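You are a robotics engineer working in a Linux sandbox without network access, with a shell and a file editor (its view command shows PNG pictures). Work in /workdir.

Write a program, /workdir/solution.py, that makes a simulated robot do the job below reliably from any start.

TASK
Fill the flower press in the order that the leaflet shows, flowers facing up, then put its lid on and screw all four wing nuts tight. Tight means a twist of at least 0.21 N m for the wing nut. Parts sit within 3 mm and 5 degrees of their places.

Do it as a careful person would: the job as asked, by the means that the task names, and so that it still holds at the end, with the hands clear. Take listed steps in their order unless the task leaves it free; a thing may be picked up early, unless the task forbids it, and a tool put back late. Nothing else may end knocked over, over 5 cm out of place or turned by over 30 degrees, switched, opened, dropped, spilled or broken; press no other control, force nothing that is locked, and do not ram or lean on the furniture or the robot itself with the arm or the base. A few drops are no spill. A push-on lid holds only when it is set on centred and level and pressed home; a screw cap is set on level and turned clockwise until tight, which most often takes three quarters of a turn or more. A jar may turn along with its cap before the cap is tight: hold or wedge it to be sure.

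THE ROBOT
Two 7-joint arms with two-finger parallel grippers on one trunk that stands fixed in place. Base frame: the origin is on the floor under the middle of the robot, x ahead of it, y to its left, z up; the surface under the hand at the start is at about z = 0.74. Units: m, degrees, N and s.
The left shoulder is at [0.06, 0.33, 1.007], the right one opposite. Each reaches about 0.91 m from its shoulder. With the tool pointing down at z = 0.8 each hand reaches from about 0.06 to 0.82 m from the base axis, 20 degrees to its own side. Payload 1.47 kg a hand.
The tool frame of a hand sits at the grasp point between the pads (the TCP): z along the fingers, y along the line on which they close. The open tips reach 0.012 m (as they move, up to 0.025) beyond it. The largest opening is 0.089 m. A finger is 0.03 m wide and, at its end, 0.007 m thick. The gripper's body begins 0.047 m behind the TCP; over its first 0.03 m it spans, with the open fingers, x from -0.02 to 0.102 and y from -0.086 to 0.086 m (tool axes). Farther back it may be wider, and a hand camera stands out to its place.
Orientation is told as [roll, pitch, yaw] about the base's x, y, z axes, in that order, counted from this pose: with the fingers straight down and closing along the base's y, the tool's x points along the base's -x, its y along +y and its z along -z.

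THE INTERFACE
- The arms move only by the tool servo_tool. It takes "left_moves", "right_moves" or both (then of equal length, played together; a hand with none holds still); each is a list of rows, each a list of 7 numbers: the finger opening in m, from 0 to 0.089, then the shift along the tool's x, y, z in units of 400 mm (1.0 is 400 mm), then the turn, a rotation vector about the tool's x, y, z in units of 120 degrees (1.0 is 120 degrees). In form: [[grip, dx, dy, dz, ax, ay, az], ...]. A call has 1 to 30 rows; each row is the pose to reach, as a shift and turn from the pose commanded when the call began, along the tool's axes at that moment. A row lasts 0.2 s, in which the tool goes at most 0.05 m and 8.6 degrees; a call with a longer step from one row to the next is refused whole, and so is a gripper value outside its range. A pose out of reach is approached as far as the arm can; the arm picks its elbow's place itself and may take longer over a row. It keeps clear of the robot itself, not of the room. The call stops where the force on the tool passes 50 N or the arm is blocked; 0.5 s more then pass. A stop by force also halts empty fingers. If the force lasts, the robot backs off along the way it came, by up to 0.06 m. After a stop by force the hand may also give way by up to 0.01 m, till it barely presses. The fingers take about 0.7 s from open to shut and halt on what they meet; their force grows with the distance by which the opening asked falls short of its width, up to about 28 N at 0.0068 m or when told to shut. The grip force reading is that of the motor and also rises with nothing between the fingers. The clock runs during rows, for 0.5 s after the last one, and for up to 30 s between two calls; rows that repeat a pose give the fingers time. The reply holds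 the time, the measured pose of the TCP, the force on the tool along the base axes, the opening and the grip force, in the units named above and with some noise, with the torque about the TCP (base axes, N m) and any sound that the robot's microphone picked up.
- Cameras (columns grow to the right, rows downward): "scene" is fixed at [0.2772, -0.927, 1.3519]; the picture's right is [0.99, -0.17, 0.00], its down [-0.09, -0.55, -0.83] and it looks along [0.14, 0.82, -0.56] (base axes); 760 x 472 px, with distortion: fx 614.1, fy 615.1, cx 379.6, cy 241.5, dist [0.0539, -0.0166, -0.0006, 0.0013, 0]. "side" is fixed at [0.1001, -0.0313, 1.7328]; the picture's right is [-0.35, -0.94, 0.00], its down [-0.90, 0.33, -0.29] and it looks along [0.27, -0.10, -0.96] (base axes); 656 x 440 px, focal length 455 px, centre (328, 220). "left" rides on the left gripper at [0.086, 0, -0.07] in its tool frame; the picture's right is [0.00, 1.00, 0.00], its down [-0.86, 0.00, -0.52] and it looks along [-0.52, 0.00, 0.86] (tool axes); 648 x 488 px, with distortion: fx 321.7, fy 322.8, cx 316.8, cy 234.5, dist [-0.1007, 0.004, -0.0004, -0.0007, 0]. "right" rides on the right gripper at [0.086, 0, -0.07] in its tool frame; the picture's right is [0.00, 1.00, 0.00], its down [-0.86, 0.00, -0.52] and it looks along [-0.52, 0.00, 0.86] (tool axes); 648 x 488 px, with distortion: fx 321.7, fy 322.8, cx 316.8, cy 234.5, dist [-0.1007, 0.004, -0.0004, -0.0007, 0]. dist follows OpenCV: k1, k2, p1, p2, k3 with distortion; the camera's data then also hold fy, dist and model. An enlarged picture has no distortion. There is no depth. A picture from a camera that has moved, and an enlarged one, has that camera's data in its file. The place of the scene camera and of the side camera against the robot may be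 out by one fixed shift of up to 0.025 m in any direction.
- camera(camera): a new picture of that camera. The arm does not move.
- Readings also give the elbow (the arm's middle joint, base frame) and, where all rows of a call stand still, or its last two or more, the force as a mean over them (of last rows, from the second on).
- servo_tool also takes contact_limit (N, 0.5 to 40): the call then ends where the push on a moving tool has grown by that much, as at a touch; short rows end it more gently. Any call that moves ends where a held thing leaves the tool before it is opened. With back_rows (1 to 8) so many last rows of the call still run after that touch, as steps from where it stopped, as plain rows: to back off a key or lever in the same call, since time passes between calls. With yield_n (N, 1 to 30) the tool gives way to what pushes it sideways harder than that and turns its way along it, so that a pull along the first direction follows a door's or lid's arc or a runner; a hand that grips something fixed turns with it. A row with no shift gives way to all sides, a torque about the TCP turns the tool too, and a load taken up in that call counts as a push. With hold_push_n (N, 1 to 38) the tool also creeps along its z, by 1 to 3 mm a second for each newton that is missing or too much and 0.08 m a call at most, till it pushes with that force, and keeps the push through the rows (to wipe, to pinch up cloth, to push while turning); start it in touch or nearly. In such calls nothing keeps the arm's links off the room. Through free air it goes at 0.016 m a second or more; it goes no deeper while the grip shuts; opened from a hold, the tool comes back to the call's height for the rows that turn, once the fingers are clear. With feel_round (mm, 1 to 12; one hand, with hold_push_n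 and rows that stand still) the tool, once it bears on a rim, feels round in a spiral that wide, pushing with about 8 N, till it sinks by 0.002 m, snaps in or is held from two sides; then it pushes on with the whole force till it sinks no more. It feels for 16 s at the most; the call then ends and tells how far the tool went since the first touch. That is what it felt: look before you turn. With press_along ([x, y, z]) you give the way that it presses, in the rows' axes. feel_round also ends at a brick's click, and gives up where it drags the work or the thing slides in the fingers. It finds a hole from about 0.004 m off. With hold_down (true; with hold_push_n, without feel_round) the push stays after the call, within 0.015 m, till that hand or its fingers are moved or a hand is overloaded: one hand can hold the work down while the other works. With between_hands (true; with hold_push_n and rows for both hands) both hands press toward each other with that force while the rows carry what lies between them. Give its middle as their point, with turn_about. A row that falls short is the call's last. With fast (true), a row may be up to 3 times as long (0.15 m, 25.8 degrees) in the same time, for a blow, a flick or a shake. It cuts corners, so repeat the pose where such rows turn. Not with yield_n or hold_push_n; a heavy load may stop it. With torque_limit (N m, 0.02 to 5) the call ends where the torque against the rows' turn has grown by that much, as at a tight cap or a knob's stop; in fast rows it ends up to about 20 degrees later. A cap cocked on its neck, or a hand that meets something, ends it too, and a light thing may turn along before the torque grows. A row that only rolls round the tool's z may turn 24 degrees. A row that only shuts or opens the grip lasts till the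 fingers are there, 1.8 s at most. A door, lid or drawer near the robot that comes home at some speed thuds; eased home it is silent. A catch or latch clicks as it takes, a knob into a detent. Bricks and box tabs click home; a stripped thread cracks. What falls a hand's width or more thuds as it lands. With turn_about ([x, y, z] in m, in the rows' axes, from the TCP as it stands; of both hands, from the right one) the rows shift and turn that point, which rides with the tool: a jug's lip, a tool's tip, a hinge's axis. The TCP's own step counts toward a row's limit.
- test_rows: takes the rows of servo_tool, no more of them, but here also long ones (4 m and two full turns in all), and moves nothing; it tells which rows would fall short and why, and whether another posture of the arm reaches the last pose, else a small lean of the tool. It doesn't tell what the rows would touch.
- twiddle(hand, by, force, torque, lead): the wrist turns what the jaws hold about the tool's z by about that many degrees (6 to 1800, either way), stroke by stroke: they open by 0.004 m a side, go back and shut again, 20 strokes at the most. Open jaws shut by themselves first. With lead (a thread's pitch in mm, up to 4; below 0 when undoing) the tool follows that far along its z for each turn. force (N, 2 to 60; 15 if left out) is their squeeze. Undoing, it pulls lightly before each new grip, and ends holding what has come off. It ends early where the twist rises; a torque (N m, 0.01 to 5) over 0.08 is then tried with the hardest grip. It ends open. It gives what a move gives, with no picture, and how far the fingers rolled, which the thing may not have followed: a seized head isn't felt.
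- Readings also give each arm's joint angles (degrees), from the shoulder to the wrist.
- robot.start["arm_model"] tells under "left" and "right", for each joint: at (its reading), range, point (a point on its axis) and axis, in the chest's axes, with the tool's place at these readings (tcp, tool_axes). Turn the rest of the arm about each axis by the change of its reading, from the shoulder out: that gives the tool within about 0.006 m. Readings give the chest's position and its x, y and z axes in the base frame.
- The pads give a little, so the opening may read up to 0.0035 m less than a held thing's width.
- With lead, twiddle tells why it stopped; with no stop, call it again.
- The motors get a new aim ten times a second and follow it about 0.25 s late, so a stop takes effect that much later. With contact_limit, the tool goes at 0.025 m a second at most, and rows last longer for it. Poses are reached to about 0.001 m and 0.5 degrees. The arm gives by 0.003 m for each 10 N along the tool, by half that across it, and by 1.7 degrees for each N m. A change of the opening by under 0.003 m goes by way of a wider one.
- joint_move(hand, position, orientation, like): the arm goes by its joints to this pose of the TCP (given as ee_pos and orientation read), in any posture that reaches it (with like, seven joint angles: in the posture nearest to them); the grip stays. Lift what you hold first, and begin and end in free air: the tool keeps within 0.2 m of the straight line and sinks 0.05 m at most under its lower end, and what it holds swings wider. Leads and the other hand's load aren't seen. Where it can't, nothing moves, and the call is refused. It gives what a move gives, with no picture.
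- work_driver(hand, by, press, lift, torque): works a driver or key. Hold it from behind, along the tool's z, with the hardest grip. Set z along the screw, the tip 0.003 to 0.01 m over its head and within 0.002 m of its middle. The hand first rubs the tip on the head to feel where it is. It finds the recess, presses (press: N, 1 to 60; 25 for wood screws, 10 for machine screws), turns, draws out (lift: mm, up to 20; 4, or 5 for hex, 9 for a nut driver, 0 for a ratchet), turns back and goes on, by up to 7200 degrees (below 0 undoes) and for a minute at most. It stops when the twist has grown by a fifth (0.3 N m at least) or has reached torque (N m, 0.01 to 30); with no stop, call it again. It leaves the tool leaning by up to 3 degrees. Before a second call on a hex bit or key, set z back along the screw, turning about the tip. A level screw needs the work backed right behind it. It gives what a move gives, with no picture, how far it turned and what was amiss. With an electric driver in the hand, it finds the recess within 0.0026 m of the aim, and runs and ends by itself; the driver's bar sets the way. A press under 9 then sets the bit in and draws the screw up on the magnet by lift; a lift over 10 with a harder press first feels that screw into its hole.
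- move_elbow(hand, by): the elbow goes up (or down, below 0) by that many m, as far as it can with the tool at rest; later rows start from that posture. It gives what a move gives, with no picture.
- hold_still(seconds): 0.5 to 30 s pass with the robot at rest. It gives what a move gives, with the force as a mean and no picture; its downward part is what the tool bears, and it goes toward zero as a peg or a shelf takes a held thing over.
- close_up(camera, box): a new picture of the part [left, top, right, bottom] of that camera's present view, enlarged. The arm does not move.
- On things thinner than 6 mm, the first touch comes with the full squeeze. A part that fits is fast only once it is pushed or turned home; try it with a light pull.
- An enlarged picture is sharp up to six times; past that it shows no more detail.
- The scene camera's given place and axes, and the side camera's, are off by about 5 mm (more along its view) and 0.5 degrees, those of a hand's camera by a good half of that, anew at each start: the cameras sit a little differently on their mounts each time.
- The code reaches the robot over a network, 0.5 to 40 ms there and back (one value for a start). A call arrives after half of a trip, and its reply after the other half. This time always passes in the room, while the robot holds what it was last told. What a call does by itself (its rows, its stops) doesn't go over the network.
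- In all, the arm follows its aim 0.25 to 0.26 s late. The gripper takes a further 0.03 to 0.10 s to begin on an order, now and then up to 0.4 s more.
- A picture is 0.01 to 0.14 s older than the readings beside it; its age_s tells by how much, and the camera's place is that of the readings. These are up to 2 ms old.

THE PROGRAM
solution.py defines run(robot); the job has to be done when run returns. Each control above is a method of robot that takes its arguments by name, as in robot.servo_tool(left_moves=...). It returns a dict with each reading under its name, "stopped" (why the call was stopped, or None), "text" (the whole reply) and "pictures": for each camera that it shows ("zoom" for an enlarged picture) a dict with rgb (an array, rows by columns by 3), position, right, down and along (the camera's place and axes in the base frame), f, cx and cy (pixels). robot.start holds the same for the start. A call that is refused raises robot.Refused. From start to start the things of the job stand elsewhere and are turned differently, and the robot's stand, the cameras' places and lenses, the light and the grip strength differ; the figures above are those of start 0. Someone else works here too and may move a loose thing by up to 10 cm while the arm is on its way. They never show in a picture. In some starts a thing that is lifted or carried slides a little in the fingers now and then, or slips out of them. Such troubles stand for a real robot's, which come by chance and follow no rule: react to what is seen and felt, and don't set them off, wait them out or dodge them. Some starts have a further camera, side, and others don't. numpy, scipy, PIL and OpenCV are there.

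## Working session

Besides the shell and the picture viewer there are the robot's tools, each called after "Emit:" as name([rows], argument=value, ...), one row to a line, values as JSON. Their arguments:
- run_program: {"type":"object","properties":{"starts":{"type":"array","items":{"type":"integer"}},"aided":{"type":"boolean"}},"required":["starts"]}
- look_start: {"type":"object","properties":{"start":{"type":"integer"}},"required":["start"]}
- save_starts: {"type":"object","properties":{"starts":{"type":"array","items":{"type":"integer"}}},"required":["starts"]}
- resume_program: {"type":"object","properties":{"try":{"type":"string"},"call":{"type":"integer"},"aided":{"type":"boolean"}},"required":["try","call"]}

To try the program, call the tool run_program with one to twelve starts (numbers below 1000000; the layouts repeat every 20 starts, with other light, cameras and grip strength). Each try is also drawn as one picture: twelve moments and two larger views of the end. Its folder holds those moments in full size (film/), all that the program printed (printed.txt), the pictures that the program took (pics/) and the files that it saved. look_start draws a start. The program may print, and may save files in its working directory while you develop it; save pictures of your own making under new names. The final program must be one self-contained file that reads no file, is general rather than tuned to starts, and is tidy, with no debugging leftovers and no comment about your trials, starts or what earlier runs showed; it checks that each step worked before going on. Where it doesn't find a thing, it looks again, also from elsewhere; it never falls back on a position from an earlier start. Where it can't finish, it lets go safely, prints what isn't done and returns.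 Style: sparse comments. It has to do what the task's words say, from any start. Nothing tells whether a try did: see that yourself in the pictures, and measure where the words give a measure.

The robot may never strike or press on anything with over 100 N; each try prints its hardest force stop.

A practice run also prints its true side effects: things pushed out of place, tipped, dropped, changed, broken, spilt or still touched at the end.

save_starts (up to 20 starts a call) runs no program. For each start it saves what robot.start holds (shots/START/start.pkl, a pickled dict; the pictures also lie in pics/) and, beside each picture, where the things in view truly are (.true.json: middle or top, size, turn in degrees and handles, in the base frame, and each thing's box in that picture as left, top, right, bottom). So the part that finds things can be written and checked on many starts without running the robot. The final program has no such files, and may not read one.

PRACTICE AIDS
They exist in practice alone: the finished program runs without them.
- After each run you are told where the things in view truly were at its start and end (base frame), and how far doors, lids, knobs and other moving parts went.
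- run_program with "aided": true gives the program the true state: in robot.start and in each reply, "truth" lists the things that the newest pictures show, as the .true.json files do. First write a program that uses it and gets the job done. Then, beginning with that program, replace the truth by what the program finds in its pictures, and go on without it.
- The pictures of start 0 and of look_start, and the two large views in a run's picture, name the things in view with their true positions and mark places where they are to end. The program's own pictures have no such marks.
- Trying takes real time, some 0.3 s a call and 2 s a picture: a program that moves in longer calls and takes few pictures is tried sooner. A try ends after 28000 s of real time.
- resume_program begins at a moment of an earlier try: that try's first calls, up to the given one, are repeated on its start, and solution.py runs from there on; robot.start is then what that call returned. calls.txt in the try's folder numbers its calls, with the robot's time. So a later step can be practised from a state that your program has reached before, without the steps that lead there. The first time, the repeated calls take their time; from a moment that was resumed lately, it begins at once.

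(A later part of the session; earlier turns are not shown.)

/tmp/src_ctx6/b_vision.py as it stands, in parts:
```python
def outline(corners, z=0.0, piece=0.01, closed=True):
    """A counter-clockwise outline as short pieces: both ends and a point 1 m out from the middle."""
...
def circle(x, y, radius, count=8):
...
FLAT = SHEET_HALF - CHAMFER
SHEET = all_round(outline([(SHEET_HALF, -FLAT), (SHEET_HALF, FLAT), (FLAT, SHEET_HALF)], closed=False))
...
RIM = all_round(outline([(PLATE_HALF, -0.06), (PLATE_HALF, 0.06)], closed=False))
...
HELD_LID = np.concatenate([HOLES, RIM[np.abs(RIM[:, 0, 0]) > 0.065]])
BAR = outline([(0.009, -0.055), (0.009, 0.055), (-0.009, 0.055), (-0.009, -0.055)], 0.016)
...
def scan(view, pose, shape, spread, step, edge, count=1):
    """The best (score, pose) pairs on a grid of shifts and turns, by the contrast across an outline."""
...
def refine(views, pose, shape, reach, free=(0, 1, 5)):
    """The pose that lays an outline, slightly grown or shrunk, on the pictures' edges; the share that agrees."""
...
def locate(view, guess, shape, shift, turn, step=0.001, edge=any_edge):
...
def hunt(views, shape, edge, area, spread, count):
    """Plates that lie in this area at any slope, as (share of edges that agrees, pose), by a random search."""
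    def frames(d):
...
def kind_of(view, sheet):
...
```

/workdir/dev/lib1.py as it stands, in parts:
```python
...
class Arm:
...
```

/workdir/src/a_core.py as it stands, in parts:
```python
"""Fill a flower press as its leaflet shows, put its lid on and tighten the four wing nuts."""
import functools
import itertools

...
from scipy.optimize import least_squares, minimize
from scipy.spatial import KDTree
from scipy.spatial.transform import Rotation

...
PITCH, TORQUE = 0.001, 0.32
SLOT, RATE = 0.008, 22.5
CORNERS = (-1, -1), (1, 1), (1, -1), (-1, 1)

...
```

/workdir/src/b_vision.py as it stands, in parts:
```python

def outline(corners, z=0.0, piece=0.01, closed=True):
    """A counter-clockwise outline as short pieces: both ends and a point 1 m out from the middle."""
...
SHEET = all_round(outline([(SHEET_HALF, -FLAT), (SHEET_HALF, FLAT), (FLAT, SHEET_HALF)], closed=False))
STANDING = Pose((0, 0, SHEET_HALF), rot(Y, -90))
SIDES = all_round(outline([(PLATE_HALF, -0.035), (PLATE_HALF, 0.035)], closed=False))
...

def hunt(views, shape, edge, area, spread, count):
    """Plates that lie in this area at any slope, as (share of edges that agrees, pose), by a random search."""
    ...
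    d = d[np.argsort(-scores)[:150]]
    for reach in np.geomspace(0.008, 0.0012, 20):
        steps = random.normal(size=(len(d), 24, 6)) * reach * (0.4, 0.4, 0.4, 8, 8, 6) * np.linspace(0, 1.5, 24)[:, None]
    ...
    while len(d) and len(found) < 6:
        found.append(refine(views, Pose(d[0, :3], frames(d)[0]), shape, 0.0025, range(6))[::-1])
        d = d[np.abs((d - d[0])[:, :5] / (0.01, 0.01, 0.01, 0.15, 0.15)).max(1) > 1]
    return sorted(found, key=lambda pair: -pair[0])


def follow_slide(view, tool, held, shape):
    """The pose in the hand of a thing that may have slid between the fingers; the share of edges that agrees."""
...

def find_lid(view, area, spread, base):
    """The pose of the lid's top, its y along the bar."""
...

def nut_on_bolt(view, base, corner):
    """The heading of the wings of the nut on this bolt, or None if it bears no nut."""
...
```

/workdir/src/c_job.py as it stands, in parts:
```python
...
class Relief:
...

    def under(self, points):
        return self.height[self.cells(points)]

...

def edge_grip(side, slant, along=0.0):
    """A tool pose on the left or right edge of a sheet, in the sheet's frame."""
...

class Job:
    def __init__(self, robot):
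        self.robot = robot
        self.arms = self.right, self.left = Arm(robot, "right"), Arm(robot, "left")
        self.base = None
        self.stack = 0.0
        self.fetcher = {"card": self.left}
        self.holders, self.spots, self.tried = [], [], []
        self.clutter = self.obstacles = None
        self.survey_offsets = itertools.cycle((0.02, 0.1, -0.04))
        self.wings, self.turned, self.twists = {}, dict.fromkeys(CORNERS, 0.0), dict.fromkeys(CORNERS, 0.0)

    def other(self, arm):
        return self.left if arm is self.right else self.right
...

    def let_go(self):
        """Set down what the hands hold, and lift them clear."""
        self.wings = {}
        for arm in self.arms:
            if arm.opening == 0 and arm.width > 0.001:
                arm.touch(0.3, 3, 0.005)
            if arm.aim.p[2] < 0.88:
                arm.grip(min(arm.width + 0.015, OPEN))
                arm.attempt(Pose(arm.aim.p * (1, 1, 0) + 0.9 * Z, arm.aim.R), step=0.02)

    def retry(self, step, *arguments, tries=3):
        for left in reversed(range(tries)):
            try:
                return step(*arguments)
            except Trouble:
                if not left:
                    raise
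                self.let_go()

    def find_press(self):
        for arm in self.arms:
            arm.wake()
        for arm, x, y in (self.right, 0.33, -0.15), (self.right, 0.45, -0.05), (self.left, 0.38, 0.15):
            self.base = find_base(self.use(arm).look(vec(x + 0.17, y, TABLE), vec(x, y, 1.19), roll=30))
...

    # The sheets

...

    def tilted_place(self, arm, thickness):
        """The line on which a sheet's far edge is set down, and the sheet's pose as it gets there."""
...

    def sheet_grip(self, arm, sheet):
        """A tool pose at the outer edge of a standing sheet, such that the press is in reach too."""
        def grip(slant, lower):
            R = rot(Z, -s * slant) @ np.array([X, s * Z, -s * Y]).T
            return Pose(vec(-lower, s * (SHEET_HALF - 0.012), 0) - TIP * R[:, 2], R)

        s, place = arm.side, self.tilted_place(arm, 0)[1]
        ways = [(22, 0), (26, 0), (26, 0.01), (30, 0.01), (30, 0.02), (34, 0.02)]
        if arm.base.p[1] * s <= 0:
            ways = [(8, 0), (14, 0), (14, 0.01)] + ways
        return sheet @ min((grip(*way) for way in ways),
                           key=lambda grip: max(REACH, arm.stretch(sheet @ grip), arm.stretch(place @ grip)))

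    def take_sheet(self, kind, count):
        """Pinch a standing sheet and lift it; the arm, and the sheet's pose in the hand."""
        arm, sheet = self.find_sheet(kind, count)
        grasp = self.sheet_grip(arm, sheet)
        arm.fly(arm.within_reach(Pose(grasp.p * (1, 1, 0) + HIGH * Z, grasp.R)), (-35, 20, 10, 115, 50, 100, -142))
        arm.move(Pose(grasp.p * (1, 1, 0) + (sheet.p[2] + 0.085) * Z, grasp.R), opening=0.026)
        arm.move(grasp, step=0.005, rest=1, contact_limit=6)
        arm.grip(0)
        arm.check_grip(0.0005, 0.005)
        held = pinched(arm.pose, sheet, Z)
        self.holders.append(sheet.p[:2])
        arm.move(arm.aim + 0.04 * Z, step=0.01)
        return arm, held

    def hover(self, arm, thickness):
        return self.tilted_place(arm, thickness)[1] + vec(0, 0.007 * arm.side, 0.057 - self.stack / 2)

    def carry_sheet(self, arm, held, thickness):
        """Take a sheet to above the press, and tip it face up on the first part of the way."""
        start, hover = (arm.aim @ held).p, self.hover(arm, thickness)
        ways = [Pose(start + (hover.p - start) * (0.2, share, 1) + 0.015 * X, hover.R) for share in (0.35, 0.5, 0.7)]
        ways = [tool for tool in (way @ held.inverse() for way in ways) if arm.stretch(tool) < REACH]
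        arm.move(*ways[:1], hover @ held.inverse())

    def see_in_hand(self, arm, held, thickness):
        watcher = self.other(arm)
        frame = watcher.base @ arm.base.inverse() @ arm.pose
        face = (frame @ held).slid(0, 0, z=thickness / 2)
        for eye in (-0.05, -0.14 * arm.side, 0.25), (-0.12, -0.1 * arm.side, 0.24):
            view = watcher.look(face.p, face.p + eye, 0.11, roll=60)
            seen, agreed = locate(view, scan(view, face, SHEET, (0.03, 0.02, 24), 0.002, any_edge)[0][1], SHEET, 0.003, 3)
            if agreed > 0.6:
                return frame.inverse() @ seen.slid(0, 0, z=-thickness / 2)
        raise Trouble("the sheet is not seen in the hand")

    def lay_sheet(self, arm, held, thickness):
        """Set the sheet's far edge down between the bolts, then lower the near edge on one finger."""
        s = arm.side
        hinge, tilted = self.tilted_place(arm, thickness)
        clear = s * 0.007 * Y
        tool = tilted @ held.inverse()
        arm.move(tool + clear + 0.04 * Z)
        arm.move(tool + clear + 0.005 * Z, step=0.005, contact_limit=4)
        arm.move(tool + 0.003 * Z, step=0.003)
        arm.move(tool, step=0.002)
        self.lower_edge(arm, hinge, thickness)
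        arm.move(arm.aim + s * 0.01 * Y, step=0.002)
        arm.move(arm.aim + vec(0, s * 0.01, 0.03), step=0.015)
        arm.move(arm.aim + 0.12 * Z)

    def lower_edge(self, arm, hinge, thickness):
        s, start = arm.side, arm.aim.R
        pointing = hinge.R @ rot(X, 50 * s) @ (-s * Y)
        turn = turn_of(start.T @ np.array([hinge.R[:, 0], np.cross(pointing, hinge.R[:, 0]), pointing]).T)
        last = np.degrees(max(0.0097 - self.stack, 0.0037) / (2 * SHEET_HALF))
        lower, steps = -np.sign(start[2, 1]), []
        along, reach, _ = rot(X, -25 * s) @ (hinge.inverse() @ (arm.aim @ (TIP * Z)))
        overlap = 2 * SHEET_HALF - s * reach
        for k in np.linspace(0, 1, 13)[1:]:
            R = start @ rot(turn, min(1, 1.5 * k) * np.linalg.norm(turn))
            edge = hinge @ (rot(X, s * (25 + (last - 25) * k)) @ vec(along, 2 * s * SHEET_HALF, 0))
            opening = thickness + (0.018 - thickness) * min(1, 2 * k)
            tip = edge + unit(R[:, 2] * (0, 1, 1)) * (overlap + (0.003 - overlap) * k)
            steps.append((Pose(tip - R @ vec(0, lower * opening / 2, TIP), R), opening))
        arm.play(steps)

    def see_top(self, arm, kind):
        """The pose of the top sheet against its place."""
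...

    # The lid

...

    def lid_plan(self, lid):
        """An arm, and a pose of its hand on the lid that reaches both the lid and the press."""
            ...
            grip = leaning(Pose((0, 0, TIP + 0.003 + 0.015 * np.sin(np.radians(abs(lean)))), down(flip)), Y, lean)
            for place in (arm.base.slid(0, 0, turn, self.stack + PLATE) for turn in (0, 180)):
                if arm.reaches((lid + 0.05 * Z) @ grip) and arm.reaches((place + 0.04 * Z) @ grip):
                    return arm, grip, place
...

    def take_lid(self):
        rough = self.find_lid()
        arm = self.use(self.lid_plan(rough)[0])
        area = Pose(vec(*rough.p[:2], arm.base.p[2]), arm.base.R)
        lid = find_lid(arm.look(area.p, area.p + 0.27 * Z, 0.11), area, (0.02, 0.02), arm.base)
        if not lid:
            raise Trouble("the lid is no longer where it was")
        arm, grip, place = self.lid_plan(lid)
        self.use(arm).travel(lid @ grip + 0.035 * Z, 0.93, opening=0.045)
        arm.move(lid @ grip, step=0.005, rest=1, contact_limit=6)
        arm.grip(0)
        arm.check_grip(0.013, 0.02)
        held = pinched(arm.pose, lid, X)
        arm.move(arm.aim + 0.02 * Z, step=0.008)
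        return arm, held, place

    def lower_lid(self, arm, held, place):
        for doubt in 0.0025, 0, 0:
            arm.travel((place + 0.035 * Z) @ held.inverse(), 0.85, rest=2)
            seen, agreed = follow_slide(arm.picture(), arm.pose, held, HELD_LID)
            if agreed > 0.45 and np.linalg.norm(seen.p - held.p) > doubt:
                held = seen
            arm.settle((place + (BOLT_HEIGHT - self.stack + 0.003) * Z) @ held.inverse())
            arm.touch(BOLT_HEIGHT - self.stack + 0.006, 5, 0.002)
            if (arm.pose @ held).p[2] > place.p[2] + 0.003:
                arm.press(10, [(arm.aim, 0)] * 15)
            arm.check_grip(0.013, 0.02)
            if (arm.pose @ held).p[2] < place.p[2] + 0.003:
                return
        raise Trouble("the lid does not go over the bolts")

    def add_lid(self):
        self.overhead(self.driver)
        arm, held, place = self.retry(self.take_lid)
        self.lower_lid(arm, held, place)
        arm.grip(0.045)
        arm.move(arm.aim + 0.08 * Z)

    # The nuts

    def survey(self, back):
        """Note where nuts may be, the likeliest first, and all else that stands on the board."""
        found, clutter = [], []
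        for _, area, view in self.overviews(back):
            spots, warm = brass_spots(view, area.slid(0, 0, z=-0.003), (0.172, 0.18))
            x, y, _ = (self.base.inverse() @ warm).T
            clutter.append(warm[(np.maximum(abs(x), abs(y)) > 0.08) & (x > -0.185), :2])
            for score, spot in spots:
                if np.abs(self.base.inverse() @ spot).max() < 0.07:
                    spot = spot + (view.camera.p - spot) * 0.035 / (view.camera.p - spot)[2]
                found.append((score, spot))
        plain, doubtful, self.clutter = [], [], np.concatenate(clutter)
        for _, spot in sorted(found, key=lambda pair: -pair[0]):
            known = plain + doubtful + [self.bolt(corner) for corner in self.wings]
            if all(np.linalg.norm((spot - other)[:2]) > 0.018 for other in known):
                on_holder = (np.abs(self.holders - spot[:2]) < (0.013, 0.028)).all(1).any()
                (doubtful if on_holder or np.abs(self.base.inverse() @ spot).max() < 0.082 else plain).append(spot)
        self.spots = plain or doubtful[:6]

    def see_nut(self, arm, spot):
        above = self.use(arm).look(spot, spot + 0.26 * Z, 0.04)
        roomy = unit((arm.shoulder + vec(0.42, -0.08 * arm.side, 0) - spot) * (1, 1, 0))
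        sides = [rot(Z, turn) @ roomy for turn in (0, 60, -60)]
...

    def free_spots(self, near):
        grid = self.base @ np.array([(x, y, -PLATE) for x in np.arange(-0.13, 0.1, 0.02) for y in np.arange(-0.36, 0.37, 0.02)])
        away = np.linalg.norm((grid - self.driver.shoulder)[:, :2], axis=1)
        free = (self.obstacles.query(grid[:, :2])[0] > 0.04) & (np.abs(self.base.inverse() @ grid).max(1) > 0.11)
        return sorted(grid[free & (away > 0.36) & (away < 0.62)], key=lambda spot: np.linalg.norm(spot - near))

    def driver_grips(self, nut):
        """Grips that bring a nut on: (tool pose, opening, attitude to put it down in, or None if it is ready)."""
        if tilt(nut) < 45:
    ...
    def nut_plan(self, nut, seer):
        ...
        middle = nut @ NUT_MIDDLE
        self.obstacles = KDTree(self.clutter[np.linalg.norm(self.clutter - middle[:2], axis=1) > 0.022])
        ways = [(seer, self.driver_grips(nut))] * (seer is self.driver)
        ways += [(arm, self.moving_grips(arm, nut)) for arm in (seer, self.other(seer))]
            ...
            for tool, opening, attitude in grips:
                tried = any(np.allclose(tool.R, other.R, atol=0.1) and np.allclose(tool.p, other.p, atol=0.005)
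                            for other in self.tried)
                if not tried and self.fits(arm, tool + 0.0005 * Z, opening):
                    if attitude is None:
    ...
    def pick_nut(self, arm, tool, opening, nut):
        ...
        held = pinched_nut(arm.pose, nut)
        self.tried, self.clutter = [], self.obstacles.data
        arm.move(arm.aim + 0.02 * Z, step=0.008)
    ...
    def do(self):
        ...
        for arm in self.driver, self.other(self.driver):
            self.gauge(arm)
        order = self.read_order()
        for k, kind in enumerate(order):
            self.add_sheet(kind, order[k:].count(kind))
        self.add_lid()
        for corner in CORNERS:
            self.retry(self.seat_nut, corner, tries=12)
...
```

```bash
cd /workdir && python3 - <<'E'
from ed import *
sub(A,'from scipy.spatial import KDTree\n','')
sub(A,'SLOT, RATE = 0.008, 22.5\n','SLOT, RATE = 0.008, 22.5\n')
sub(C,'''    def under(self, points):
''','''    def strew(self, points, height):
        """Add what is seen at these points, where nothing is known to stand."""
        seen = np.zeros(self.height.shape, bool)
        seen[self.cells(points)] = True
        seen = ndimage.maximum_filter(seen & (ndimage.maximum_filter(self.height, 9) <= -PLATE), 5)
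        self.height[seen] = height

    def under(self, points):
''')
cut(C,'class Job:','    def other(','''class Job:
    def __init__(self, robot):
        self.robot = robot
        self.arms = self.right, self.left = Arm(robot, "right"), Arm(robot, "left")
        self.driver = self.base = None
        self.stack, self.fetcher, self.sheet_out = 0.0, {}, False
        self.spots, self.tried = [], []
        self.survey_offsets = itertools.cycle((0.02, 0.1, -0.04))
        self.wings, self.turned, self.twists = {}, dict.fromkeys(CORNERS, 0.0), dict.fromkeys(CORNERS, 0.0)
        # These are kept in the frame of the press's base.
        self.holders, self.standing, self.lid, self.clutter, self.relief = [], [], None, np.zeros((0, 3)), None

''')
cut(C,'    def let_go(self):','    def find_press(','''    def let_go(self):
        """Set down what the hands hold, and lift them clear."""
        self.wings = {}
        for arm in self.arms:
            with contextlib.suppress(self.robot.Refused):
                holding = arm.opening == 0 and arm.width > 0.001
                if holding:
                    arm.touch(0.3, 3, 0.005)
                if holding or arm.aim.p[2] < 0.88:
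                    arm.grip(min(arm.width + 0.015, OPEN))
                    arm.attempt(arm.aim.slid(0, 0, z=-0.025), step=0.006, contact_limit=6)
                    arm.attempt(arm.aim + max(0.92 - arm.aim.p[2], 0.05) * Z, step=0.02)

    def retry(self, step, *arguments, tries=3):
        for left in reversed(range(tries)):
            try:
                return step(*arguments)
            except (Trouble, self.robot.Refused):
                if not left:
                    raise
                self.let_go()

''')
sub(A,'import functools\n','import contextlib\nimport functools\n')
cut(C,'    # The sheets','    def tilted_place(','''    def map_out(self):
        """Note how high things stand; wood or brass that is not accounted for counts as a nut."""
        self.relief = relief = Relief()
        relief.block(Pose(self.stack * Z), 0.0685, 0.0685)
        for corner in CORNERS:
            bolt = vec(*np.multiply(corner, BOLT_AT), BOLT_HEIGHT + 0.002)
            relief.block(Pose(bolt * (1.12, 1.12, 0)), 0.0165, 0.0165)
            relief.block(Pose(bolt), 0.005, 0.005)
            if corner in self.wings:
                relief.block(Pose(bolt + 0.012 * Z, rot(Z, self.wings[corner] - self.base.yaw)), 0.017, 0.009)
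        for spot in self.holders:
            relief.block(Pose(spot + 0.004 * Z), 0.011, 0.025)
        for spot in self.standing:
            relief.block(Pose(spot + 0.113 * Z), 0.007, 0.063)
        if self.lid:
            relief.block(self.lid + 0.001 * Z, 0.0685, 0.0685)
            relief.block(self.lid + 0.017 * Z, 0.011, 0.057)
        relief.strew(self.clutter, 0.008)

    def clears(self, arm, tool, opening):
        points = arm.base.inverse() @ tool @ hand_points(opening)
        return (points[:, 2] > self.relief.under(points)).all()

    def fits(self, arm, tool, opening):
        """Whether the hand reaches this pose from above without touching anything."""
        return self.clears(arm, tool, opening) and arm.reaches(tool) and arm.reaches(tool + 0.05 * Z)

    def untried(self, tool):
        return not any(np.allclose(tool.R, other.R, atol=0.1) and np.allclose(tool.p, other.p, atol=0.005)
                       for other in self.tried)

    def find_plate(self, first, shape, edge, wanted):
        """A plate that lies anywhere round the press: the pose of its top in the base's frame, and a view from above."""
        for arm in first, self.other(first):
            area = self.use(arm).base.slid(0, 0.22 * arm.side, z=-PLATE)
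            views = [arm.look(area.p, area @ vec(*eye)) for eye in ((-0.02, 0, 0.42), (-0.14, 0, 0.41))]
            for agreed, rough in hunt(views, shape, edge, area, (0.2, 0.25), 60000):
                if agreed < 0.5 or not wanted(arm.base.inverse() @ rough):
                    continue
                eyes = (0, 0, 0.3), (-0.15, 0.08 * arm.side, 0.26), (-0.08, -0.15 * arm.side, 0.26)
                near = [arm.look(rough.p, rough.p + eye, radius) for eye, radius in zip(eyes, (0.16, 0.11, 0.11))]
                spot = Pose(vec(*rough.p[:2], area.p[2]))
                agreed, plate = hunt(near, shape, edge, spot, (0.02, 0.02), 10000, rough)[0]
                if agreed > 0.65 and wanted(arm.base.inverse() @ plate):
                    self.clutter = arm.base.inverse() @ clutter_round(near[0], plate, spot + 0.006 * Z)
                    return arm.base.inverse() @ plate, kind_of(near[0], plate)
        return None, None

    # The sheets

    def see_sheets(self, arm, kinds, count):
        """The poses of the sheets of these kinds that stand on this arm's side."""
        area, sheets = self.use(arm).base.slid(0, 0.26 * arm.side, z=-PLATE), []
        for eye in (-0.22, 0, 0.37), (-0.17, 0.06 * arm.side, 0.37), (-0.26, -0.04 * arm.side, 0.35):
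            view = arm.look(area @ vec(-0.04, 0, 0.06), area @ vec(*eye), 0.19, roll=45)
            seen = find_sheets(view, area, (0.16, 0.15, 0))
            for kind, sheet in seen:
                self.fetcher[kind], spot = arm, (arm.base.inverse() @ sheet.p) * (1, 1, 0)
                self.holders, self.standing = (away_from(spots, spot) + [spot] for spots in (self.holders, self.standing))
            sheets = max(sheets, [sheet for kind, sheet in seen if kind in kinds], key=len)
            if len(sheets) >= count:
                break
        return sheets

    def take_stock(self, order):
        self.lid = self.find_lid()
        for arm in self.arms:
            self.see_sheets(arm, order, 3)
        for kind in set(order) - set(self.fetcher):
            raise Trouble(f"no {kind} is seen in a holder")

''')
cut(C,'    def sheet_grip(','    def hover(','''    def sheet_grip(self, arm, sheet):
        """A tool pose at the outer edge of a standing sheet, such that the press is in reach too."""
        place = self.tilted_place(arm, 0)[1]
        ways = [(22, 0), (26, 0), (26, -0.01), (30, -0.01), (30, -0.02), (34, -0.02)]
        if arm.base.p[1] * arm.side <= 0:
            ways = [(8, 0), (14, 0), (14, -0.01)] + ways
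        return sheet @ min((edge_grip(arm.side, *way) for way in ways),
                           key=lambda grip: max(REACH, arm.stretch(sheet @ grip), arm.stretch(place @ grip)))

    def pluck_sheet(self, arm, sheet):
        """Pinch a standing sheet and lift it; its pose in the hand."""
        grasp = self.sheet_grip(arm, sheet)
        arm.fly(arm.within_reach(Pose(grasp.p * (1, 1, 0) + HIGH * Z, grasp.R)), (-35, 20, 10, 115, 50, 100, -142))
        arm.move(Pose(grasp.p * (1, 1, 0) + (sheet.p[2] + 0.085) * Z, grasp.R), opening=0.026)
        arm.move(grasp, step=0.005, rest=1, contact_limit=6)
        self.sheet_out = True
        arm.grip(0)
        arm.check_grip(0.0005, 0.005)
        held = pinched(arm.pose, sheet, Z)
        self.standing = away_from(self.standing, arm.base.inverse() @ sheet.p)
        arm.move(arm.aim + 0.04 * Z, step=0.01)
        return held

    def scoops(self, top, thickness):
        """Ways to get a finger under a loose sheet, as (merit, arm, edge, tool pose, grip in the sheet's frame)."""
        places = [(turn, along) for turn in range(0, 360, 90) for along in (0, 0.02, -0.02)]
        places += [(turn, 0) for turn in range(45, 360, 90)]
        for (turn, along), slant, roll, arm in itertools.product(places, (0, 15, -15, 30, -30), (1, -1), self.arms):
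            local = Pose(R=rot(Z, turn)).slid((SHEET_HALF + FLAT) / 2 ** 0.5 if turn % 90 else SHEET_HALF, along)
            edge = (arm.base @ top @ local).slid(0, 0, z=-thickness)
            for depth, dip in itertools.product((0.012, 0.008, 0.005, 0.0035), (0, 12, 22, 30, 37, 44)):
                tool = scoop(edge, depth, slant, dip, roll, 0.012 if dip else 0.009)
                if all(self.fits(arm, tool + out * edge.R[:, 0] + -0.0005 * Z, 0.024) for out in (0, depth + 0.006)):
                    if self.untried(tool):
                        yield depth / (1 + abs(slant) / 30), arm, edge, tool, scoop(local, depth, slant, 0, roll, 0)
                    break

    def scoop_sheet(self, top, thickness, turns):
        """Pinch a loose sheet by a raised edge and lift it; the arm, and the sheet's pose in the hand."""
        def merit(way):
            return way[0] * (1 + 0.6 * bool(self.layable(way[1], way[4].inverse(), thickness, turns)))

        self.map_out()
        ways = list(self.scoops(top, thickness))
        if not ways:
            self.draw_to_edge(top, thickness)
            raise Trouble("a loose sheet has no edge that a finger gets under")
        _, arm, edge, tool, grip = max(ways, key=merit)
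        self.tried.append(tool)
        outside = tool + (0.006 - (edge.inverse() @ tool @ (TIP * Z))[0].clip(None, 0)) * edge.R[:, 0]
        self.use(arm).park()
        arm.travel(outside + 0.03 * Z, 0.98, opening=0.024)
        arm.move(outside + 0.003 * Z, step=0.005, contact_limit=4)
        arm.settle(outside, 0.0008, 3, step=0.003)
        arm.attempt(tool, step=0.002, rest=1, contact_limit=4)
        arm.grip(0)
        arm.check_grip(0.0005, 0.019)
        far_edge = -2 * SHEET_HALF * edge.R[:, 0]
        arm.move(arm.aim + (far_edge - swing(edge.R[:, 2], tool.R[:, 1] * np.sign(tool.R[:, 1] @ edge.R[:, 2])) @ far_edge),
                 step=0.006)
        arm.move(arm.within_reach(arm.aim + (HIGH - arm.aim.p[2]) * Z), step=0.03)
        arm.check_grip(0.0005, 0.005)
        return arm, grip.inverse()

    def drag(self, start, goal):
        """Move a lying sheet with two finger tips on its margins; poses are in the base's frame."""
        for arm, turn in itertools.product(self.arms, (0, 180, 90, 270)):
            first, last = (Pose(arm.base @ pose.p + TIP * Z, down(arm.base.yaw + pose.yaw + turn)) for pose in (start, goal))
            if all(self.fits(arm, pose + 0.02 * Z, 0.075) for pose in (first, last)):
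                self.use(arm).travel(first + 0.03 * Z, 0.93, opening=0.075)
                arm.touch(0.05, 2, 0.003)
                way = arm.line(first, last, (first.yaw, first.yaw + wrap(last.yaw - first.yaw)), 0.004)
                for part in np.array_split(way, len(way) // 30 + 1):
                    arm.press(3, [(pose + (arm.aim.p[2] - pose.p[2]) * Z, 0.075) for pose in part])
                arm.move(arm.aim + 0.1 * Z)
                return

    def draw_to_edge(self, top, thickness):
        """Drag a sheet to where it juts out over the board's edge."""
        def cost(goal):
            swept = np.concatenate([SHEET[:, 0] @ goal.R.T + p for p in np.linspace(top.p, goal.p, 12)])
            return np.linalg.norm(goal.p - top.p) + 5 * np.mean(self.relief.under(swept) > -PLATE)

        x, y, _ = top.p
        spots = (0.115, y), (-0.135, y), (x, 0.375 * np.sign(y)), (0, 0.375 * np.sign(y)), (0.08, 0.375 * np.sign(y))
        goals = [Pose((*spot, thickness - PLATE), rot(Z, top.yaw - wrap(top.yaw, 90))) for spot in spots]
        for goal in sorted(goals, key=cost):
            if self.untried(goal) and any(self.scoops(goal, thickness)):
                self.tried.append(goal)
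                self.drag(top, goal)
                return

''')
cut(C,'    def see_in_hand(','    def lower_edge(','''    def see_in_hand(self, arm, held, thickness):
        watcher = self.other(arm)
        frame = watcher.base @ arm.base.inverse() @ arm.pose
        face = (frame @ held).slid(0, 0, z=thickness / 2)
        for eye in (-0.05, -0.14 * arm.side, 0.25), (-0.12, -0.1 * arm.side, 0.24), (0.03, -0.15 * arm.side, 0.24):
            view = watcher.look(face.p, face.p + eye, 0.12, roll=60)
            for spread in (0.02, 0.014, 14), (0.056, 0.04, 45):
                seen, agreed = locate(view, scan(view, face, SHEET, spread, 0.002, any_edge)[0][1], SHEET, 0.003, 3)
                if agreed > 0.65:
                    return frame.inverse() @ seen.slid(0, 0, z=-thickness / 2)
        raise Trouble("the sheet is not seen in the hand")

    def layable(self, arm, held, thickness, turns):
        """The first of these turns of a held sheet in which this arm can lay it, as its pose in the hand."""
        for turn in turns:
            grip = (held @ turn).inverse()
            along, across, _ = grip @ (TIP * Z)
            tool = self.tilted_place(arm, thickness)[1] @ grip
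            if (abs(along) < 0.026 and 0.036 < arm.side * across < 0.0545 and grip.R[0, 0] > 0.75
                    and arm.stretch(tool) < REACH + 0.01 and self.clears(arm, tool, thickness)):
                return held @ turn
        return None

    def meeting(self, giver, held, thickness):
        """Where a held sheet is offered, face up, and the grip by which the other hand takes it."""
        taker, hold = self.other(giver), held.inverse()
        slants = sorted((0, 14, 22, 28), key=lambda slant: not self.layable(
            taker, edge_grip(taker.side, slant).inverse(), thickness, TURNS[:1]))
        for turn in TURNS:
            grip = turn @ edge_grip(taker.side, slants[0])
            sheet = Pose((0.45, 0, 0.97), rot(Z, 90 - heading(giver.side * (grip.R - hold.R)[:, 2])))
            if np.linalg.norm(grip.p - hold.p) > 0.095 and (sheet @ hold).R[0, 2] > -0.5:
                return sheet, grip
        raise Trouble("a sheet cannot be handed over")

    def hand_over(self, giver, held, thickness):
        """Pass a sheet to the other hand, which takes it by the middle of an edge; its pose in that hand."""
        taker = self.other(giver)
        taker.park()
        offer = self.meeting(giver, held, thickness)[0] @ held.inverse()
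        giver.fly(offer + 0.08 * Z, (-10, 0, 10, 100, 80, 90, 0))
        giver.move(offer, rest=1)
        held = self.see_in_hand(giver, held, thickness)
        sheet, grip = self.meeting(giver, held, thickness)
        giver.move(sheet @ held.inverse(), rest=1)
        sheet = taker.base @ giver.base.inverse() @ giver.pose @ held
        taker.move((sheet @ grip).slid(0, 0, z=-0.07) + 0.13 * Z, (sheet @ grip).slid(0, 0, z=-0.04), opening=0.026)
        taker.move(sheet @ grip, step=0.005, rest=1, contact_limit=6)
        taker.grip(0)
        taker.check_grip(0.0005, 0.005)
        giver.grip(0.026)
        giver.move(giver.aim.slid(0, 0, z=-0.06), step=0.015)
        giver.park()
        return pinched(taker.pose, sheet, Z)

    def put_in(self, arm, held, thickness, turns):
        """Lay a held sheet in the press, passing it from hand to hand until the grip allows that; the arm that did."""
        self.clutter = self.clutter[:0]
        self.map_out()
        for _ in range(8):
            ready = self.layable(arm, held, thickness, turns)
            if not ready:
                arm, held = self.other(arm), self.hand_over(arm, held, thickness)
                turns = max(turns, TURNS, key=len)
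                continue
            hover = self.hover(arm, thickness) @ ready.inverse()
            arm.travel(hover, arm.aim.p[2])
            held = self.see_in_hand(arm, ready, thickness)
            if self.layable(arm, held, thickness, TURNS[:1]) and self.lay_sheet(arm, held, thickness):
                return arm
        raise Trouble("a sheet does not go into the press")

    def lay_sheet(self, arm, held, thickness):
        """Set the sheet's far edge down between the bolts, then lower the near edge on one finger."""
        s = arm.side
        hinge, tilted = self.tilted_place(arm, thickness)
        clear = s * 0.007 * Y
        tool = tilted @ held.inverse()
        arm.move(tool + clear + 0.04 * Z)
        if not arm.attempt(tool + clear + 0.005 * Z, step=0.005, contact_limit=4):
            arm.check_grip(0.0005, 0.005)
            return False
        arm.move(tool + 0.003 * Z, step=0.003)
        arm.move(tool, step=0.002)
        self.lower_edge(arm, hinge, thickness)
        arm.move(arm.aim + s * 0.01 * Y, step=0.002)
        arm.move(arm.aim + vec(0, s * 0.01, 0.03), step=0.015)
        arm.move(arm.aim + 0.12 * Z)
        return True

''')
cut(C,'    def see_top(','    # The lid','''    def see_top(self, arm, kind, height, least):
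        """Check that this kind of sheet lies on top, and put it straight if need be."""
        for _ in range(3):
            view = self.overhead(arm)
            sheet, agreed = locate(view, arm.base.slid(0, 0, z=height), SHEET, 0.006, 10, 0.0005)
            if agreed < least or kind_of(view, sheet) != kind:
                raise Trouble(f"the {kind} does not lie face up in the press")
            off = arm.base.inverse() @ sheet
            if np.hypot(*off.p[:2]) < 0.003 and abs(off.yaw) < 4:
                return
            self.drag(off, Pose(height * Z))
        raise Trouble(f"the {kind} lies off its place")

    def place_sheet(self, kind, count, thickness):
        def loose(top):
            return tilt(top) < 80 and not (np.linalg.norm(top.p - height * Z) < 0.0045 and tilt(top) < 4)

        arm, height = self.fetcher[kind], self.stack + thickness
        turns = TURNS + [turn @ OVER for turn in TURNS] if kind == "card" else TURNS[:1]
        standing = self.see_sheets(arm, [kind], count)
        if len(standing) >= (count if self.sheet_out else 1):
            held = self.pluck_sheet(arm, max(standing, key=lambda sheet: sheet.p[0]))
            self.carry_sheet(arm, held, thickness)
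        else:
            top, face = self.find_plate(arm, SHEET, brown_edge if kind == "card" else white_edge, loose)
            if not top:
                return self.see_top(arm, kind, height, 0.56)
            arm, held = self.scoop_sheet(top.slid(0, 0, wrap(top.yaw, 90) - top.yaw), thickness,
                                         turns if face else [OVER])
            held = held if face else held @ OVER
        self.see_top(self.other(self.put_in(arm, held, thickness, turns)), kind, height, 0.63)

    def add_sheet(self, kind, count):
        thickness = CARD if kind == "card" else BLOTTER
        self.sheet_out, self.tried = False, []
        self.retry(self.place_sheet, kind, count, thickness, tries=10)
        self.stack += thickness

''')
sub(C,'''def edge_grip(''','''def away_from(spots, point):
    return [spot for spot in spots if np.hypot(*(spot - point)[:2]) > 0.03]


def edge_grip(''')
sub(A,'''def outline(corners''','''def outline(corners''') if 0 else None
sub(B,'''STANDING = Pose(''','''TURNS = [Pose(R=rot(Z, turn)) for turn in (0, 90, -90, 180)]
OVER = Pose(R=rot(Y, 180))
STANDING = Pose(''')
sub(B,'def hunt(views, shape, edge, area, spread, count):','def hunt(views, shape, edge, area, spread, count, guess=None):')
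sub(B,'''    for reach in np.geomspace''','''    if guess:
        slope = swing(Z, guess.R[:, 2])
        d[-10:] = *guess.p, *np.radians(turn_of(slope)[:2]), np.radians(heading((slope.T @ guess.R)[:, 0]))
    for reach in np.geomspace''')
sub(B,'''        found.append(refine(views, Pose(d[0, :3], frames(d)[0]), shape, 0.0025, range(6))[::-1])
        d = d[np.abs((d - d[0])[:, :5] / (0.01, 0.01, 0.01, 0.15, 0.15)).max(1) > 1]
    return sorted(found, key=lambda pair: -pair[0])
''','''        found.append(refine(views, Pose(d[0, :3], frames(d)[0]), shape, 0.0025, range(6))[::-1])
        d = d[np.abs((d - d[0])[:, :5] / (0.01, 0.01, 0.01, 0.15, 0.15)).max(1) > 1]
    found.sort(key=lambda pair: -pair[0])
    return [(agreed, pose) for k, (agreed, pose) in enumerate(found)
            if all(np.linalg.norm(pose.p - better.p) > 0.005 for _, better in found[:k])]
''')
sub(B,'''def nut_on_bolt(''','''def clutter_round(view, plate, plane):
    """The points of a plane where brass or wood is seen beside a sheet."""
    points = brass_spots(view, plane, (0.16, 0.16))[1]
    eye, local = plate.inverse() @ view.camera.p, plate.inverse() @ points
    x, y, _ = np.abs(eye + (local - eye) * eye[2] / (eye - local)[:, 2:]).T
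    return points[(np.maximum(x, y) > SHEET_HALF + 0.003) | (x + y > SHEET_HALF + FLAT + 0.004)]


def nut_on_bolt(''')
E
```

```text
(no output)
```

```bash
cd /workdir && python3 - <<'E'
from ed import *
cut(C,'    def find_plate(','    # The sheets','''    def find_plates(self, first, shape, edge, wanted):
        """Plates that lie anywhere round the press, as (arm, pose of the plate's top, close views of it)."""
        for arm in first, self.other(first):
            area = self.use(arm).base.slid(0, 0.22 * arm.side, z=-PLATE)
            views = [arm.look(area.p, area @ vec(*eye)) for eye in ((-0.02, 0, 0.42), (-0.14, 0, 0.41))]
            for agreed, rough in hunt(views, shape, edge, area, (0.2, 0.25), 60000):
                if agreed > 0.5 and wanted(arm.base.inverse() @ rough):
                    eyes = (0, 0, 0.3), (-0.15, 0.08 * arm.side, 0.26), (-0.08, -0.15 * arm.side, 0.26)
                    near = [arm.look(rough.p, rough.p + eye, radius) for eye, radius in zip(eyes, (0.16, 0.11, 0.11))]
                    agreed, plate = hunt(near, shape, edge, Pose((*rough.p[:2], area.p[2])), 0.02, 10000, rough)[0]
                    if agreed > 0.6 and wanted(arm.base.inverse() @ plate):
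                        yield arm, plate, near

''')
sub(C,'''                if all(self.fits(arm, tool + out * edge.R[:, 0] + -0.0005 * Z, 0.024) for out in (0, depth + 0.006)):
                    if self.untried(tool):
                        yield depth / (1 + abs(slant) / 30), arm, edge, tool, scoop(local, depth, slant, 0, roll, 0)
                    break
''','''                outside = tool + (depth + 0.006) * edge.R[:, 0]
                if all(self.fits(arm, pose + -0.0005 * Z, 0.024) for pose in (tool, outside)):
                    if self.untried(tool):
                        held = scoop(local, depth, slant, 0, roll, 0).inverse()
                        yield depth / (1 + abs(slant) / 30), arm, held, edge, outside, tool
                    break
''')
sub(C,'as (merit, arm, edge, tool pose, grip in the sheet\'s frame)."""','as (merit, arm, its pose in the hand, edge, two tool poses)."""')
cut(C,'    def scoop_sheet(','    def draw_to_edge(','''    def scoop_sheet(self, top, thickness, turns):
        """Pinch a loose sheet by a raised edge and lift it; the arm, and the sheet's pose in the hand."""
        self.map_out()
        ways = list(self.scoops(top, thickness))
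        if not ways:
            self.draw_to_edge(top, thickness)
            raise Trouble("a loose sheet has no edge that a finger gets under")
        _, arm, held, edge, outside, tool = max(
            ways, key=lambda way: way[0] * (1.6 if self.layable(*way[1:3], thickness, turns) else 1))
        self.tried.append(tool)
        self.use(arm).park()
        arm.travel(outside + 0.03 * Z, 0.98, opening=0.024)
        arm.move(outside + 0.003 * Z, step=0.005, contact_limit=4)
        arm.settle(outside, 0.0008, 3, step=0.003)
        arm.attempt(tool, step=0.002, rest=1, contact_limit=4)
        arm.grip(0)
        arm.check_grip(0.0005, 0.019)
        # The sheet swings up about its far edge until it lies flat between the pads.
        span, normal = 2 * SHEET_HALF * edge.R[:, 0], edge.R[:, 2]
        arm.move(arm.aim + (swing(normal, tool.R @ held.R[:, 2]) @ span - span), step=0.006)
        arm.move(arm.within_reach(arm.aim + (HIGH - arm.aim.p[2]) * Z), step=0.03)
        arm.check_grip(0.0005, 0.005)
        return arm, held

    def drag(self, start, goal):
        """Move a lying sheet with two finger tips on its margins; the poses are in the base's frame."""
        self.map_out()
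        for arm, turn in itertools.product((self.driver, self.other(self.driver)), (0, 180, 90, 270)):
            first, last = (arm.base @ Pose(pose.p + TIP * Z, down(pose.yaw + turn)) for pose in (start, goal))
            if all(self.fits(arm, pose + 0.015 * Z, 0.07) for pose in (first, last)):
                self.use(arm).travel(first + 0.035 * Z, 0.93, opening=0.07)
                arm.touch(0.05, 2, 0.003)
                shift = (last.p - first.p) * (1, 1, 0)
                arm.press(3, [(Pose(arm.aim.p + k * shift, rot(Z, k * wrap(goal.yaw - start.yaw)) @ arm.aim.R), 0.07)
                              for k in np.linspace(-0.1, 1.05, 30).clip(0, 1)])
                arm.move(arm.aim + 0.1 * Z)
                return

''')
cut(C,'    def place_sheet(','    def add_sheet(','''    def retrieve_sheet(self, kind, thickness, turns):
        """Pick up a sheet that has got loose; the arm and its pose in the hand, or None if none lies about."""
        def loose(top):
            return tilt(top) < 80 and (tilt(top) > 4 or np.linalg.norm(top.p - (self.stack + thickness) * Z) > 0.0045)

        for arm, top, views in self.find_plates(self.fetcher[kind], SHEET, brown_edge if kind == "card" else white_edge, loose):
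            faces = {kind_of(view, top) for view in views}
            if kind in faces or faces == {None}:
                self.clutter = arm.base.inverse() @ clutter_round(views[0], top, Pose((*top.p[:2], arm.base.p[2] - 0.003)))
                top, face = arm.base.inverse() @ top, Pose() if kind in faces else OVER
                arm, held = self.scoop_sheet(top.slid(0, 0, wrap(top.yaw, 90) - top.yaw), thickness,
                                             [face @ turn for turn in turns])
                return arm, held @ face
        return None

    def place_sheet(self, kind, count, thickness):
        arm, height = self.fetcher[kind], self.stack + thickness
        turns = TURNS + [OVER @ turn for turn in TURNS] if kind == "card" else TURNS[:1]
        standing = self.see_sheets(arm, [kind], count)
        if len(standing) >= (count if self.sheet_out else 1):
            taken = arm, self.pluck_sheet(arm, max(standing, key=lambda sheet: sheet.p[0]))
            self.carry_sheet(*taken, thickness)
        else:
            taken = self.retrieve_sheet(kind, thickness, turns)
        if taken:
            arm = self.other(self.put_in(*taken, thickness, turns))
        self.see_top(arm, kind, height, 0.63 if taken else 0.56)

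''')
cut(C,'    # The lid','    def lid_plan(','''    # The lid

    def find_lid(self):
        for arm, top, views in self.find_plates(self.left, RIM, brown_edge, lambda top: np.linalg.norm(top.p) > 0.012):
            return arm.base.inverse() @ along_bar(views, top)
        raise Trouble("the lid was not found")

''')
cut(C,'    def take_lid(self):','    # The nuts','''    def take_lid(self):
        rough, self.lid = self.lid or self.find_lid(), None
        arm = self.use(self.lid_plan(self.base @ rough)[0])
        lid = arm.base @ rough
        if tilt(rough) < 3 and abs(rough.p[2]) < 0.004:
            level = Pose((*lid.p[:2], arm.base.p[2]), rot(Z, lid.yaw))
            lid, agreed = locate(arm.look(level.p, level.p + 0.27 * Z, 0.11), level, RIM, 0.012, 8, 0.0015, wood_edge)
            if agreed < 0.5:
                raise Trouble("the lid is no longer where it was")
        arm, grip, place = self.lid_plan(lid)
        self.use(arm).travel((lid + 0.035 * lid.R[:, 2]) @ grip, 0.93, opening=0.045)
        arm.move(lid @ grip, step=0.005, rest=1, contact_limit=6)
        arm.grip(0)
        arm.check_grip(0.013, 0.02)
        held = pinched(arm.pose, lid, X)
        arm.move(arm.aim + 0.03 * Z, step=0.006)
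        return arm, held, place

    def lower_lid(self, arm, held, place):
        for doubt in 0.0025, 0, 0, 0:
            arm.travel((place + 0.035 * Z) @ held.inverse(), 0.86, rest=2)
            seen, agreed = follow_slide(arm.picture(), arm.pose, held, HELD_LID)
            if agreed > 0.45 and np.linalg.norm(seen.p - held.p) > doubt:
                held = seen
                arm.move((place + 0.035 * Z) @ held.inverse())
            arm.settle((place + (BOLT_HEIGHT - self.stack + 0.003) * Z) @ held.inverse())
            arm.touch(BOLT_HEIGHT - self.stack + 0.006, 5, 0.002)
            if (arm.pose @ held).p[2] > place.p[2] + 0.003:
                arm.press(10, [(arm.aim, 0)] * 15)
            arm.check_grip(0.013, 0.02)
            if (arm.pose @ held).p[2] < place.p[2] + 0.003:
                return
        raise Trouble("the lid does not go over the bolts")

    def lid_is_on(self):
        view, top = self.overhead(self.driver), self.driver.base.slid(0, 0, z=self.stack + PLATE)
        return locate(view, top, RIM, 0.002, 1, 0.0005, wood_edge)[1] > 0.7

    def add_lid(self):
        if not self.lid_is_on():
            arm, held, place = self.take_lid()
            self.lower_lid(arm, held, place)
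            arm.grip(0.045)
            arm.move(arm.aim + 0.08 * Z)
            if not self.lid_is_on():
                raise Trouble("the lid does not lie level on the press")
        self.lid = Pose((self.stack + PLATE) * Z)

''')
sub(C,"""            for place in (arm.base.slid(0, 0, turn, self.stack + PLATE) for turn in (0, 180)):
""","""            for place in (arm.base.slid(0, 0, turn, self.stack + PLATE) for turn in (0, 180)):
""")
cut(C,'    def survey(self, back):','    def see_nut(','''    def survey(self, back):
        """Note where nuts may be, the likeliest first, and all else that stands on the board."""
        found, clutter = [], []
        for arm, y in (self.left, 0.28), (self.driver, 0), (self.right, -0.28):
            area = arm.base.slid(-0.025, y)
            view = self.use(arm).look(area.p, area @ vec(-back, 0, 0.4))
            spots, warm = brass_spots(view, area.slid(0, 0, z=-0.003), (0.172, 0.18))
            warm = arm.base.inverse() @ warm
            clutter.append(warm[(np.abs(warm).max(1) > 0.08) & (warm[:, 0] > -0.185)])
            for score, spot in spots:
                if np.abs(self.base.inverse() @ spot).max() < 0.07:
                    spot = spot + (view.camera.p - spot) * 0.035 / (view.camera.p - spot)[2]
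                found.append((score, spot))
        plain, doubtful, self.clutter = [], [], np.concatenate(clutter)
        for _, spot in sorted(found, key=lambda pair: -pair[0]):
            known, local = plain + doubtful + [self.bolt(corner) for corner in self.wings], self.base.inverse() @ spot
            if all(np.linalg.norm((spot - other)[:2]) > 0.018 for other in known):
                on_holder = (np.abs(self.holders - local) < (0.013, 0.028, 1)).all(1).any()
                (doubtful if on_holder or np.abs(local).max() < 0.082 else plain).append(spot)
        self.spots = plain or doubtful[:6]

''')
cut(C,'    def fits(self, arm, tool, opening):\n        """Whether the hand reaches this pose without','    def driver_grips(','''    def free_spots(self, near):
        grid = np.mgrid[-0.13:0.1:0.02, -0.36:0.37:0.02, -PLATE:0].reshape(3, -1).T
        around = np.array([(x, y, 0) for radius in (0.012, 0.025, 0.04) for x, y in circle(0, 0, radius, 24)])
        spots = [self.base @ spot for spot in grid if self.relief.under(spot + around).max() <= -PLATE]
        return sorted((spot for spot in spots if 0.36 < np.hypot(*(spot - self.driver.shoulder)[:2]) < 0.62),
                      key=lambda spot: np.linalg.norm(spot - near))

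''')
sub(C,"""        self.obstacles = KDTree(self.clutter[np.linalg.norm(self.clutter - middle[:2], axis=1) > 0.022])
""","""        self.clutter = self.clutter[np.hypot(*(self.clutter - seer.base.inverse() @ middle).T[:2]) > 0.022]
        self.map_out()
""")
sub(C,"""                tried = any(np.allclose(tool.R, other.R, atol=0.1) and np.allclose(tool.p, other.p, atol=0.005)
                            for other in self.tried)
                if not tried and self.fits(""","""                if self.untried(tool) and self.fits(""")
sub(C,"self.tried, self.clutter = [], self.obstacles.data","self.tried = []")
sub(C,"""            self.gauge(arm)
        order = self.read_order()
""","""            self.retry(self.gauge, arm)
        order = self.read_order()
        self.retry(self.take_stock, order)
""")
sub(C,"        self.add_lid()\n","        self.retry(self.add_lid, tries=6)\n")
cut(B,'def find_lid(view','WING = ','''def along_bar(views, lid):
    """The pose of the lid's top, turned so that its y runs along the bar."""
    return max((lid.slid(0, 0, turn) for turn in (0, 90)),
               key=lambda way: sum(scan(view, way, BAR, (0.003, 0.003, 0), 0.001, any_edge)[0][0] for view in views))


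''')
E
cat > tl2.py <<'E'
from tv import *
for r in RUNS+sorted(glob.glob('/workdir/runs/026_start*'))[:14]:
    if not os.path.isdir(r) or (r,'left') not in C2: continue
    M=load(r); T=[t for t in truth(M[:30]) if 'lid' in t['name']][0]; top=vec(*T['centre'][:2],.757)
    f=lambda F,V:' | '.join('%.2f %s y%.0f t%.0f'%(a,((p.p-top)*1000).round(1),wrap(along_bar(V,p).yaw-T['yaw']-90,180),tilt(p)) for a,p in F[:2])
    if '026' in r:
        V=[view(r,m) for m in M if m['tag']=='wide' and m['cam']=='left'][:2]
        if V: print(r[-3:],'wide',f(hunt(V,RIM,brown_edge,basep(r,'left').slid(0,.22,z=-PLATE),(.2,.25),60000),V))
    else:
        V=[view(r,m) for m in M if m['tag']=='lid']; print(r[-3:],len(V),[((v.camera.p-top)*100).round().tolist() for v in V] if r==RUNS[0] else '',f(hunt(V,RIM,brown_edge,Pose(top-.009*Z),.02,10000),V))
E
python3 tl2.py
```

```text
rt8 1 [[-0.0, -0.0, 27.0]] 1.00 [-0.3  0.2 -0.4] y-0 t0
rt1 1  1.00 [-0.6  0.3 -1.1] y0 t0
rt4 1  1.00 [-0.4  0.1 -0.4] y0 t0 | 0.65 [ 4.6  2.1 15.9] y-6 t39
rt5 1  1.00 [-0.5 -0.3 -1.3] y0 t0
rt6 1  1.00 [-0.6 -0.8  0.4] y-0 t0
rt7 1  1.00 [-0.3 -0.3 -0. ] y-0 t0 | 0.62 [ 4.1 -3.9  8.7] y4 t17
t12 1  1.00 [-0.4  0.6  1.8] y0 t0
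t15 1  1.00 [-0.2 -0.2 -0.7] y0 t0
t18 1  1.00 [-0.3  0.2 -1.2] y-0 t0
t19 1  1.00 [-0.5  0.9  0. ] y-0 t0 | 0.60 [-4.1 -0.7  4.6] y-3 t13
103 wide 0.92 [ 0.9  0.5 -2. ] y0 t1 | 0.71 [ 6.4  5.  20. ] y-4 t20
t80 wide 0.99 [ 1.4 -0.9 -5.8] y-0 t3
t81 wide 0.84 [ 0.4 -0.5  0.2] y1 t1 | 0.64 [ -18.5 -165.8    1.4] y-89 t6
t84 wide 0.86 [ 1.  -1.5 -3.4] y-0 t1
t85 wide 0.67 [ 0.6 -1.  -4.1] y0 t1 | 0.61 [  0.3  -2.  -14.8] y-0 t14
t86 wide 0.86 [ 1.9 -0.7 -2.7] y-0 t1 | 0.56 [48.3 86.7  5.9] y75 t13
t89 wide 0.76 [ 1.1 -1.2 -5.4] y0 t0 | 0.65 [ -18.6 -171.3   -5.3] y-90 t0
t90 wide 0.99 [ 1.6 -0.1  1. ] y0 t1 | 0.75 [ -0.8  -1.  -20. ] y1 t19
t91 wide 1.00 [ 0.8  0.8 -0.9] y-0 t1 | 0.70 [ -19.  -167.7   -1. ] y0 t0
t92 wide 0.85 [ 3.5 -1.9 -3.6] y-1 t1 | 0.50 [-63.  -72.4   9.3] y-66 t28
```

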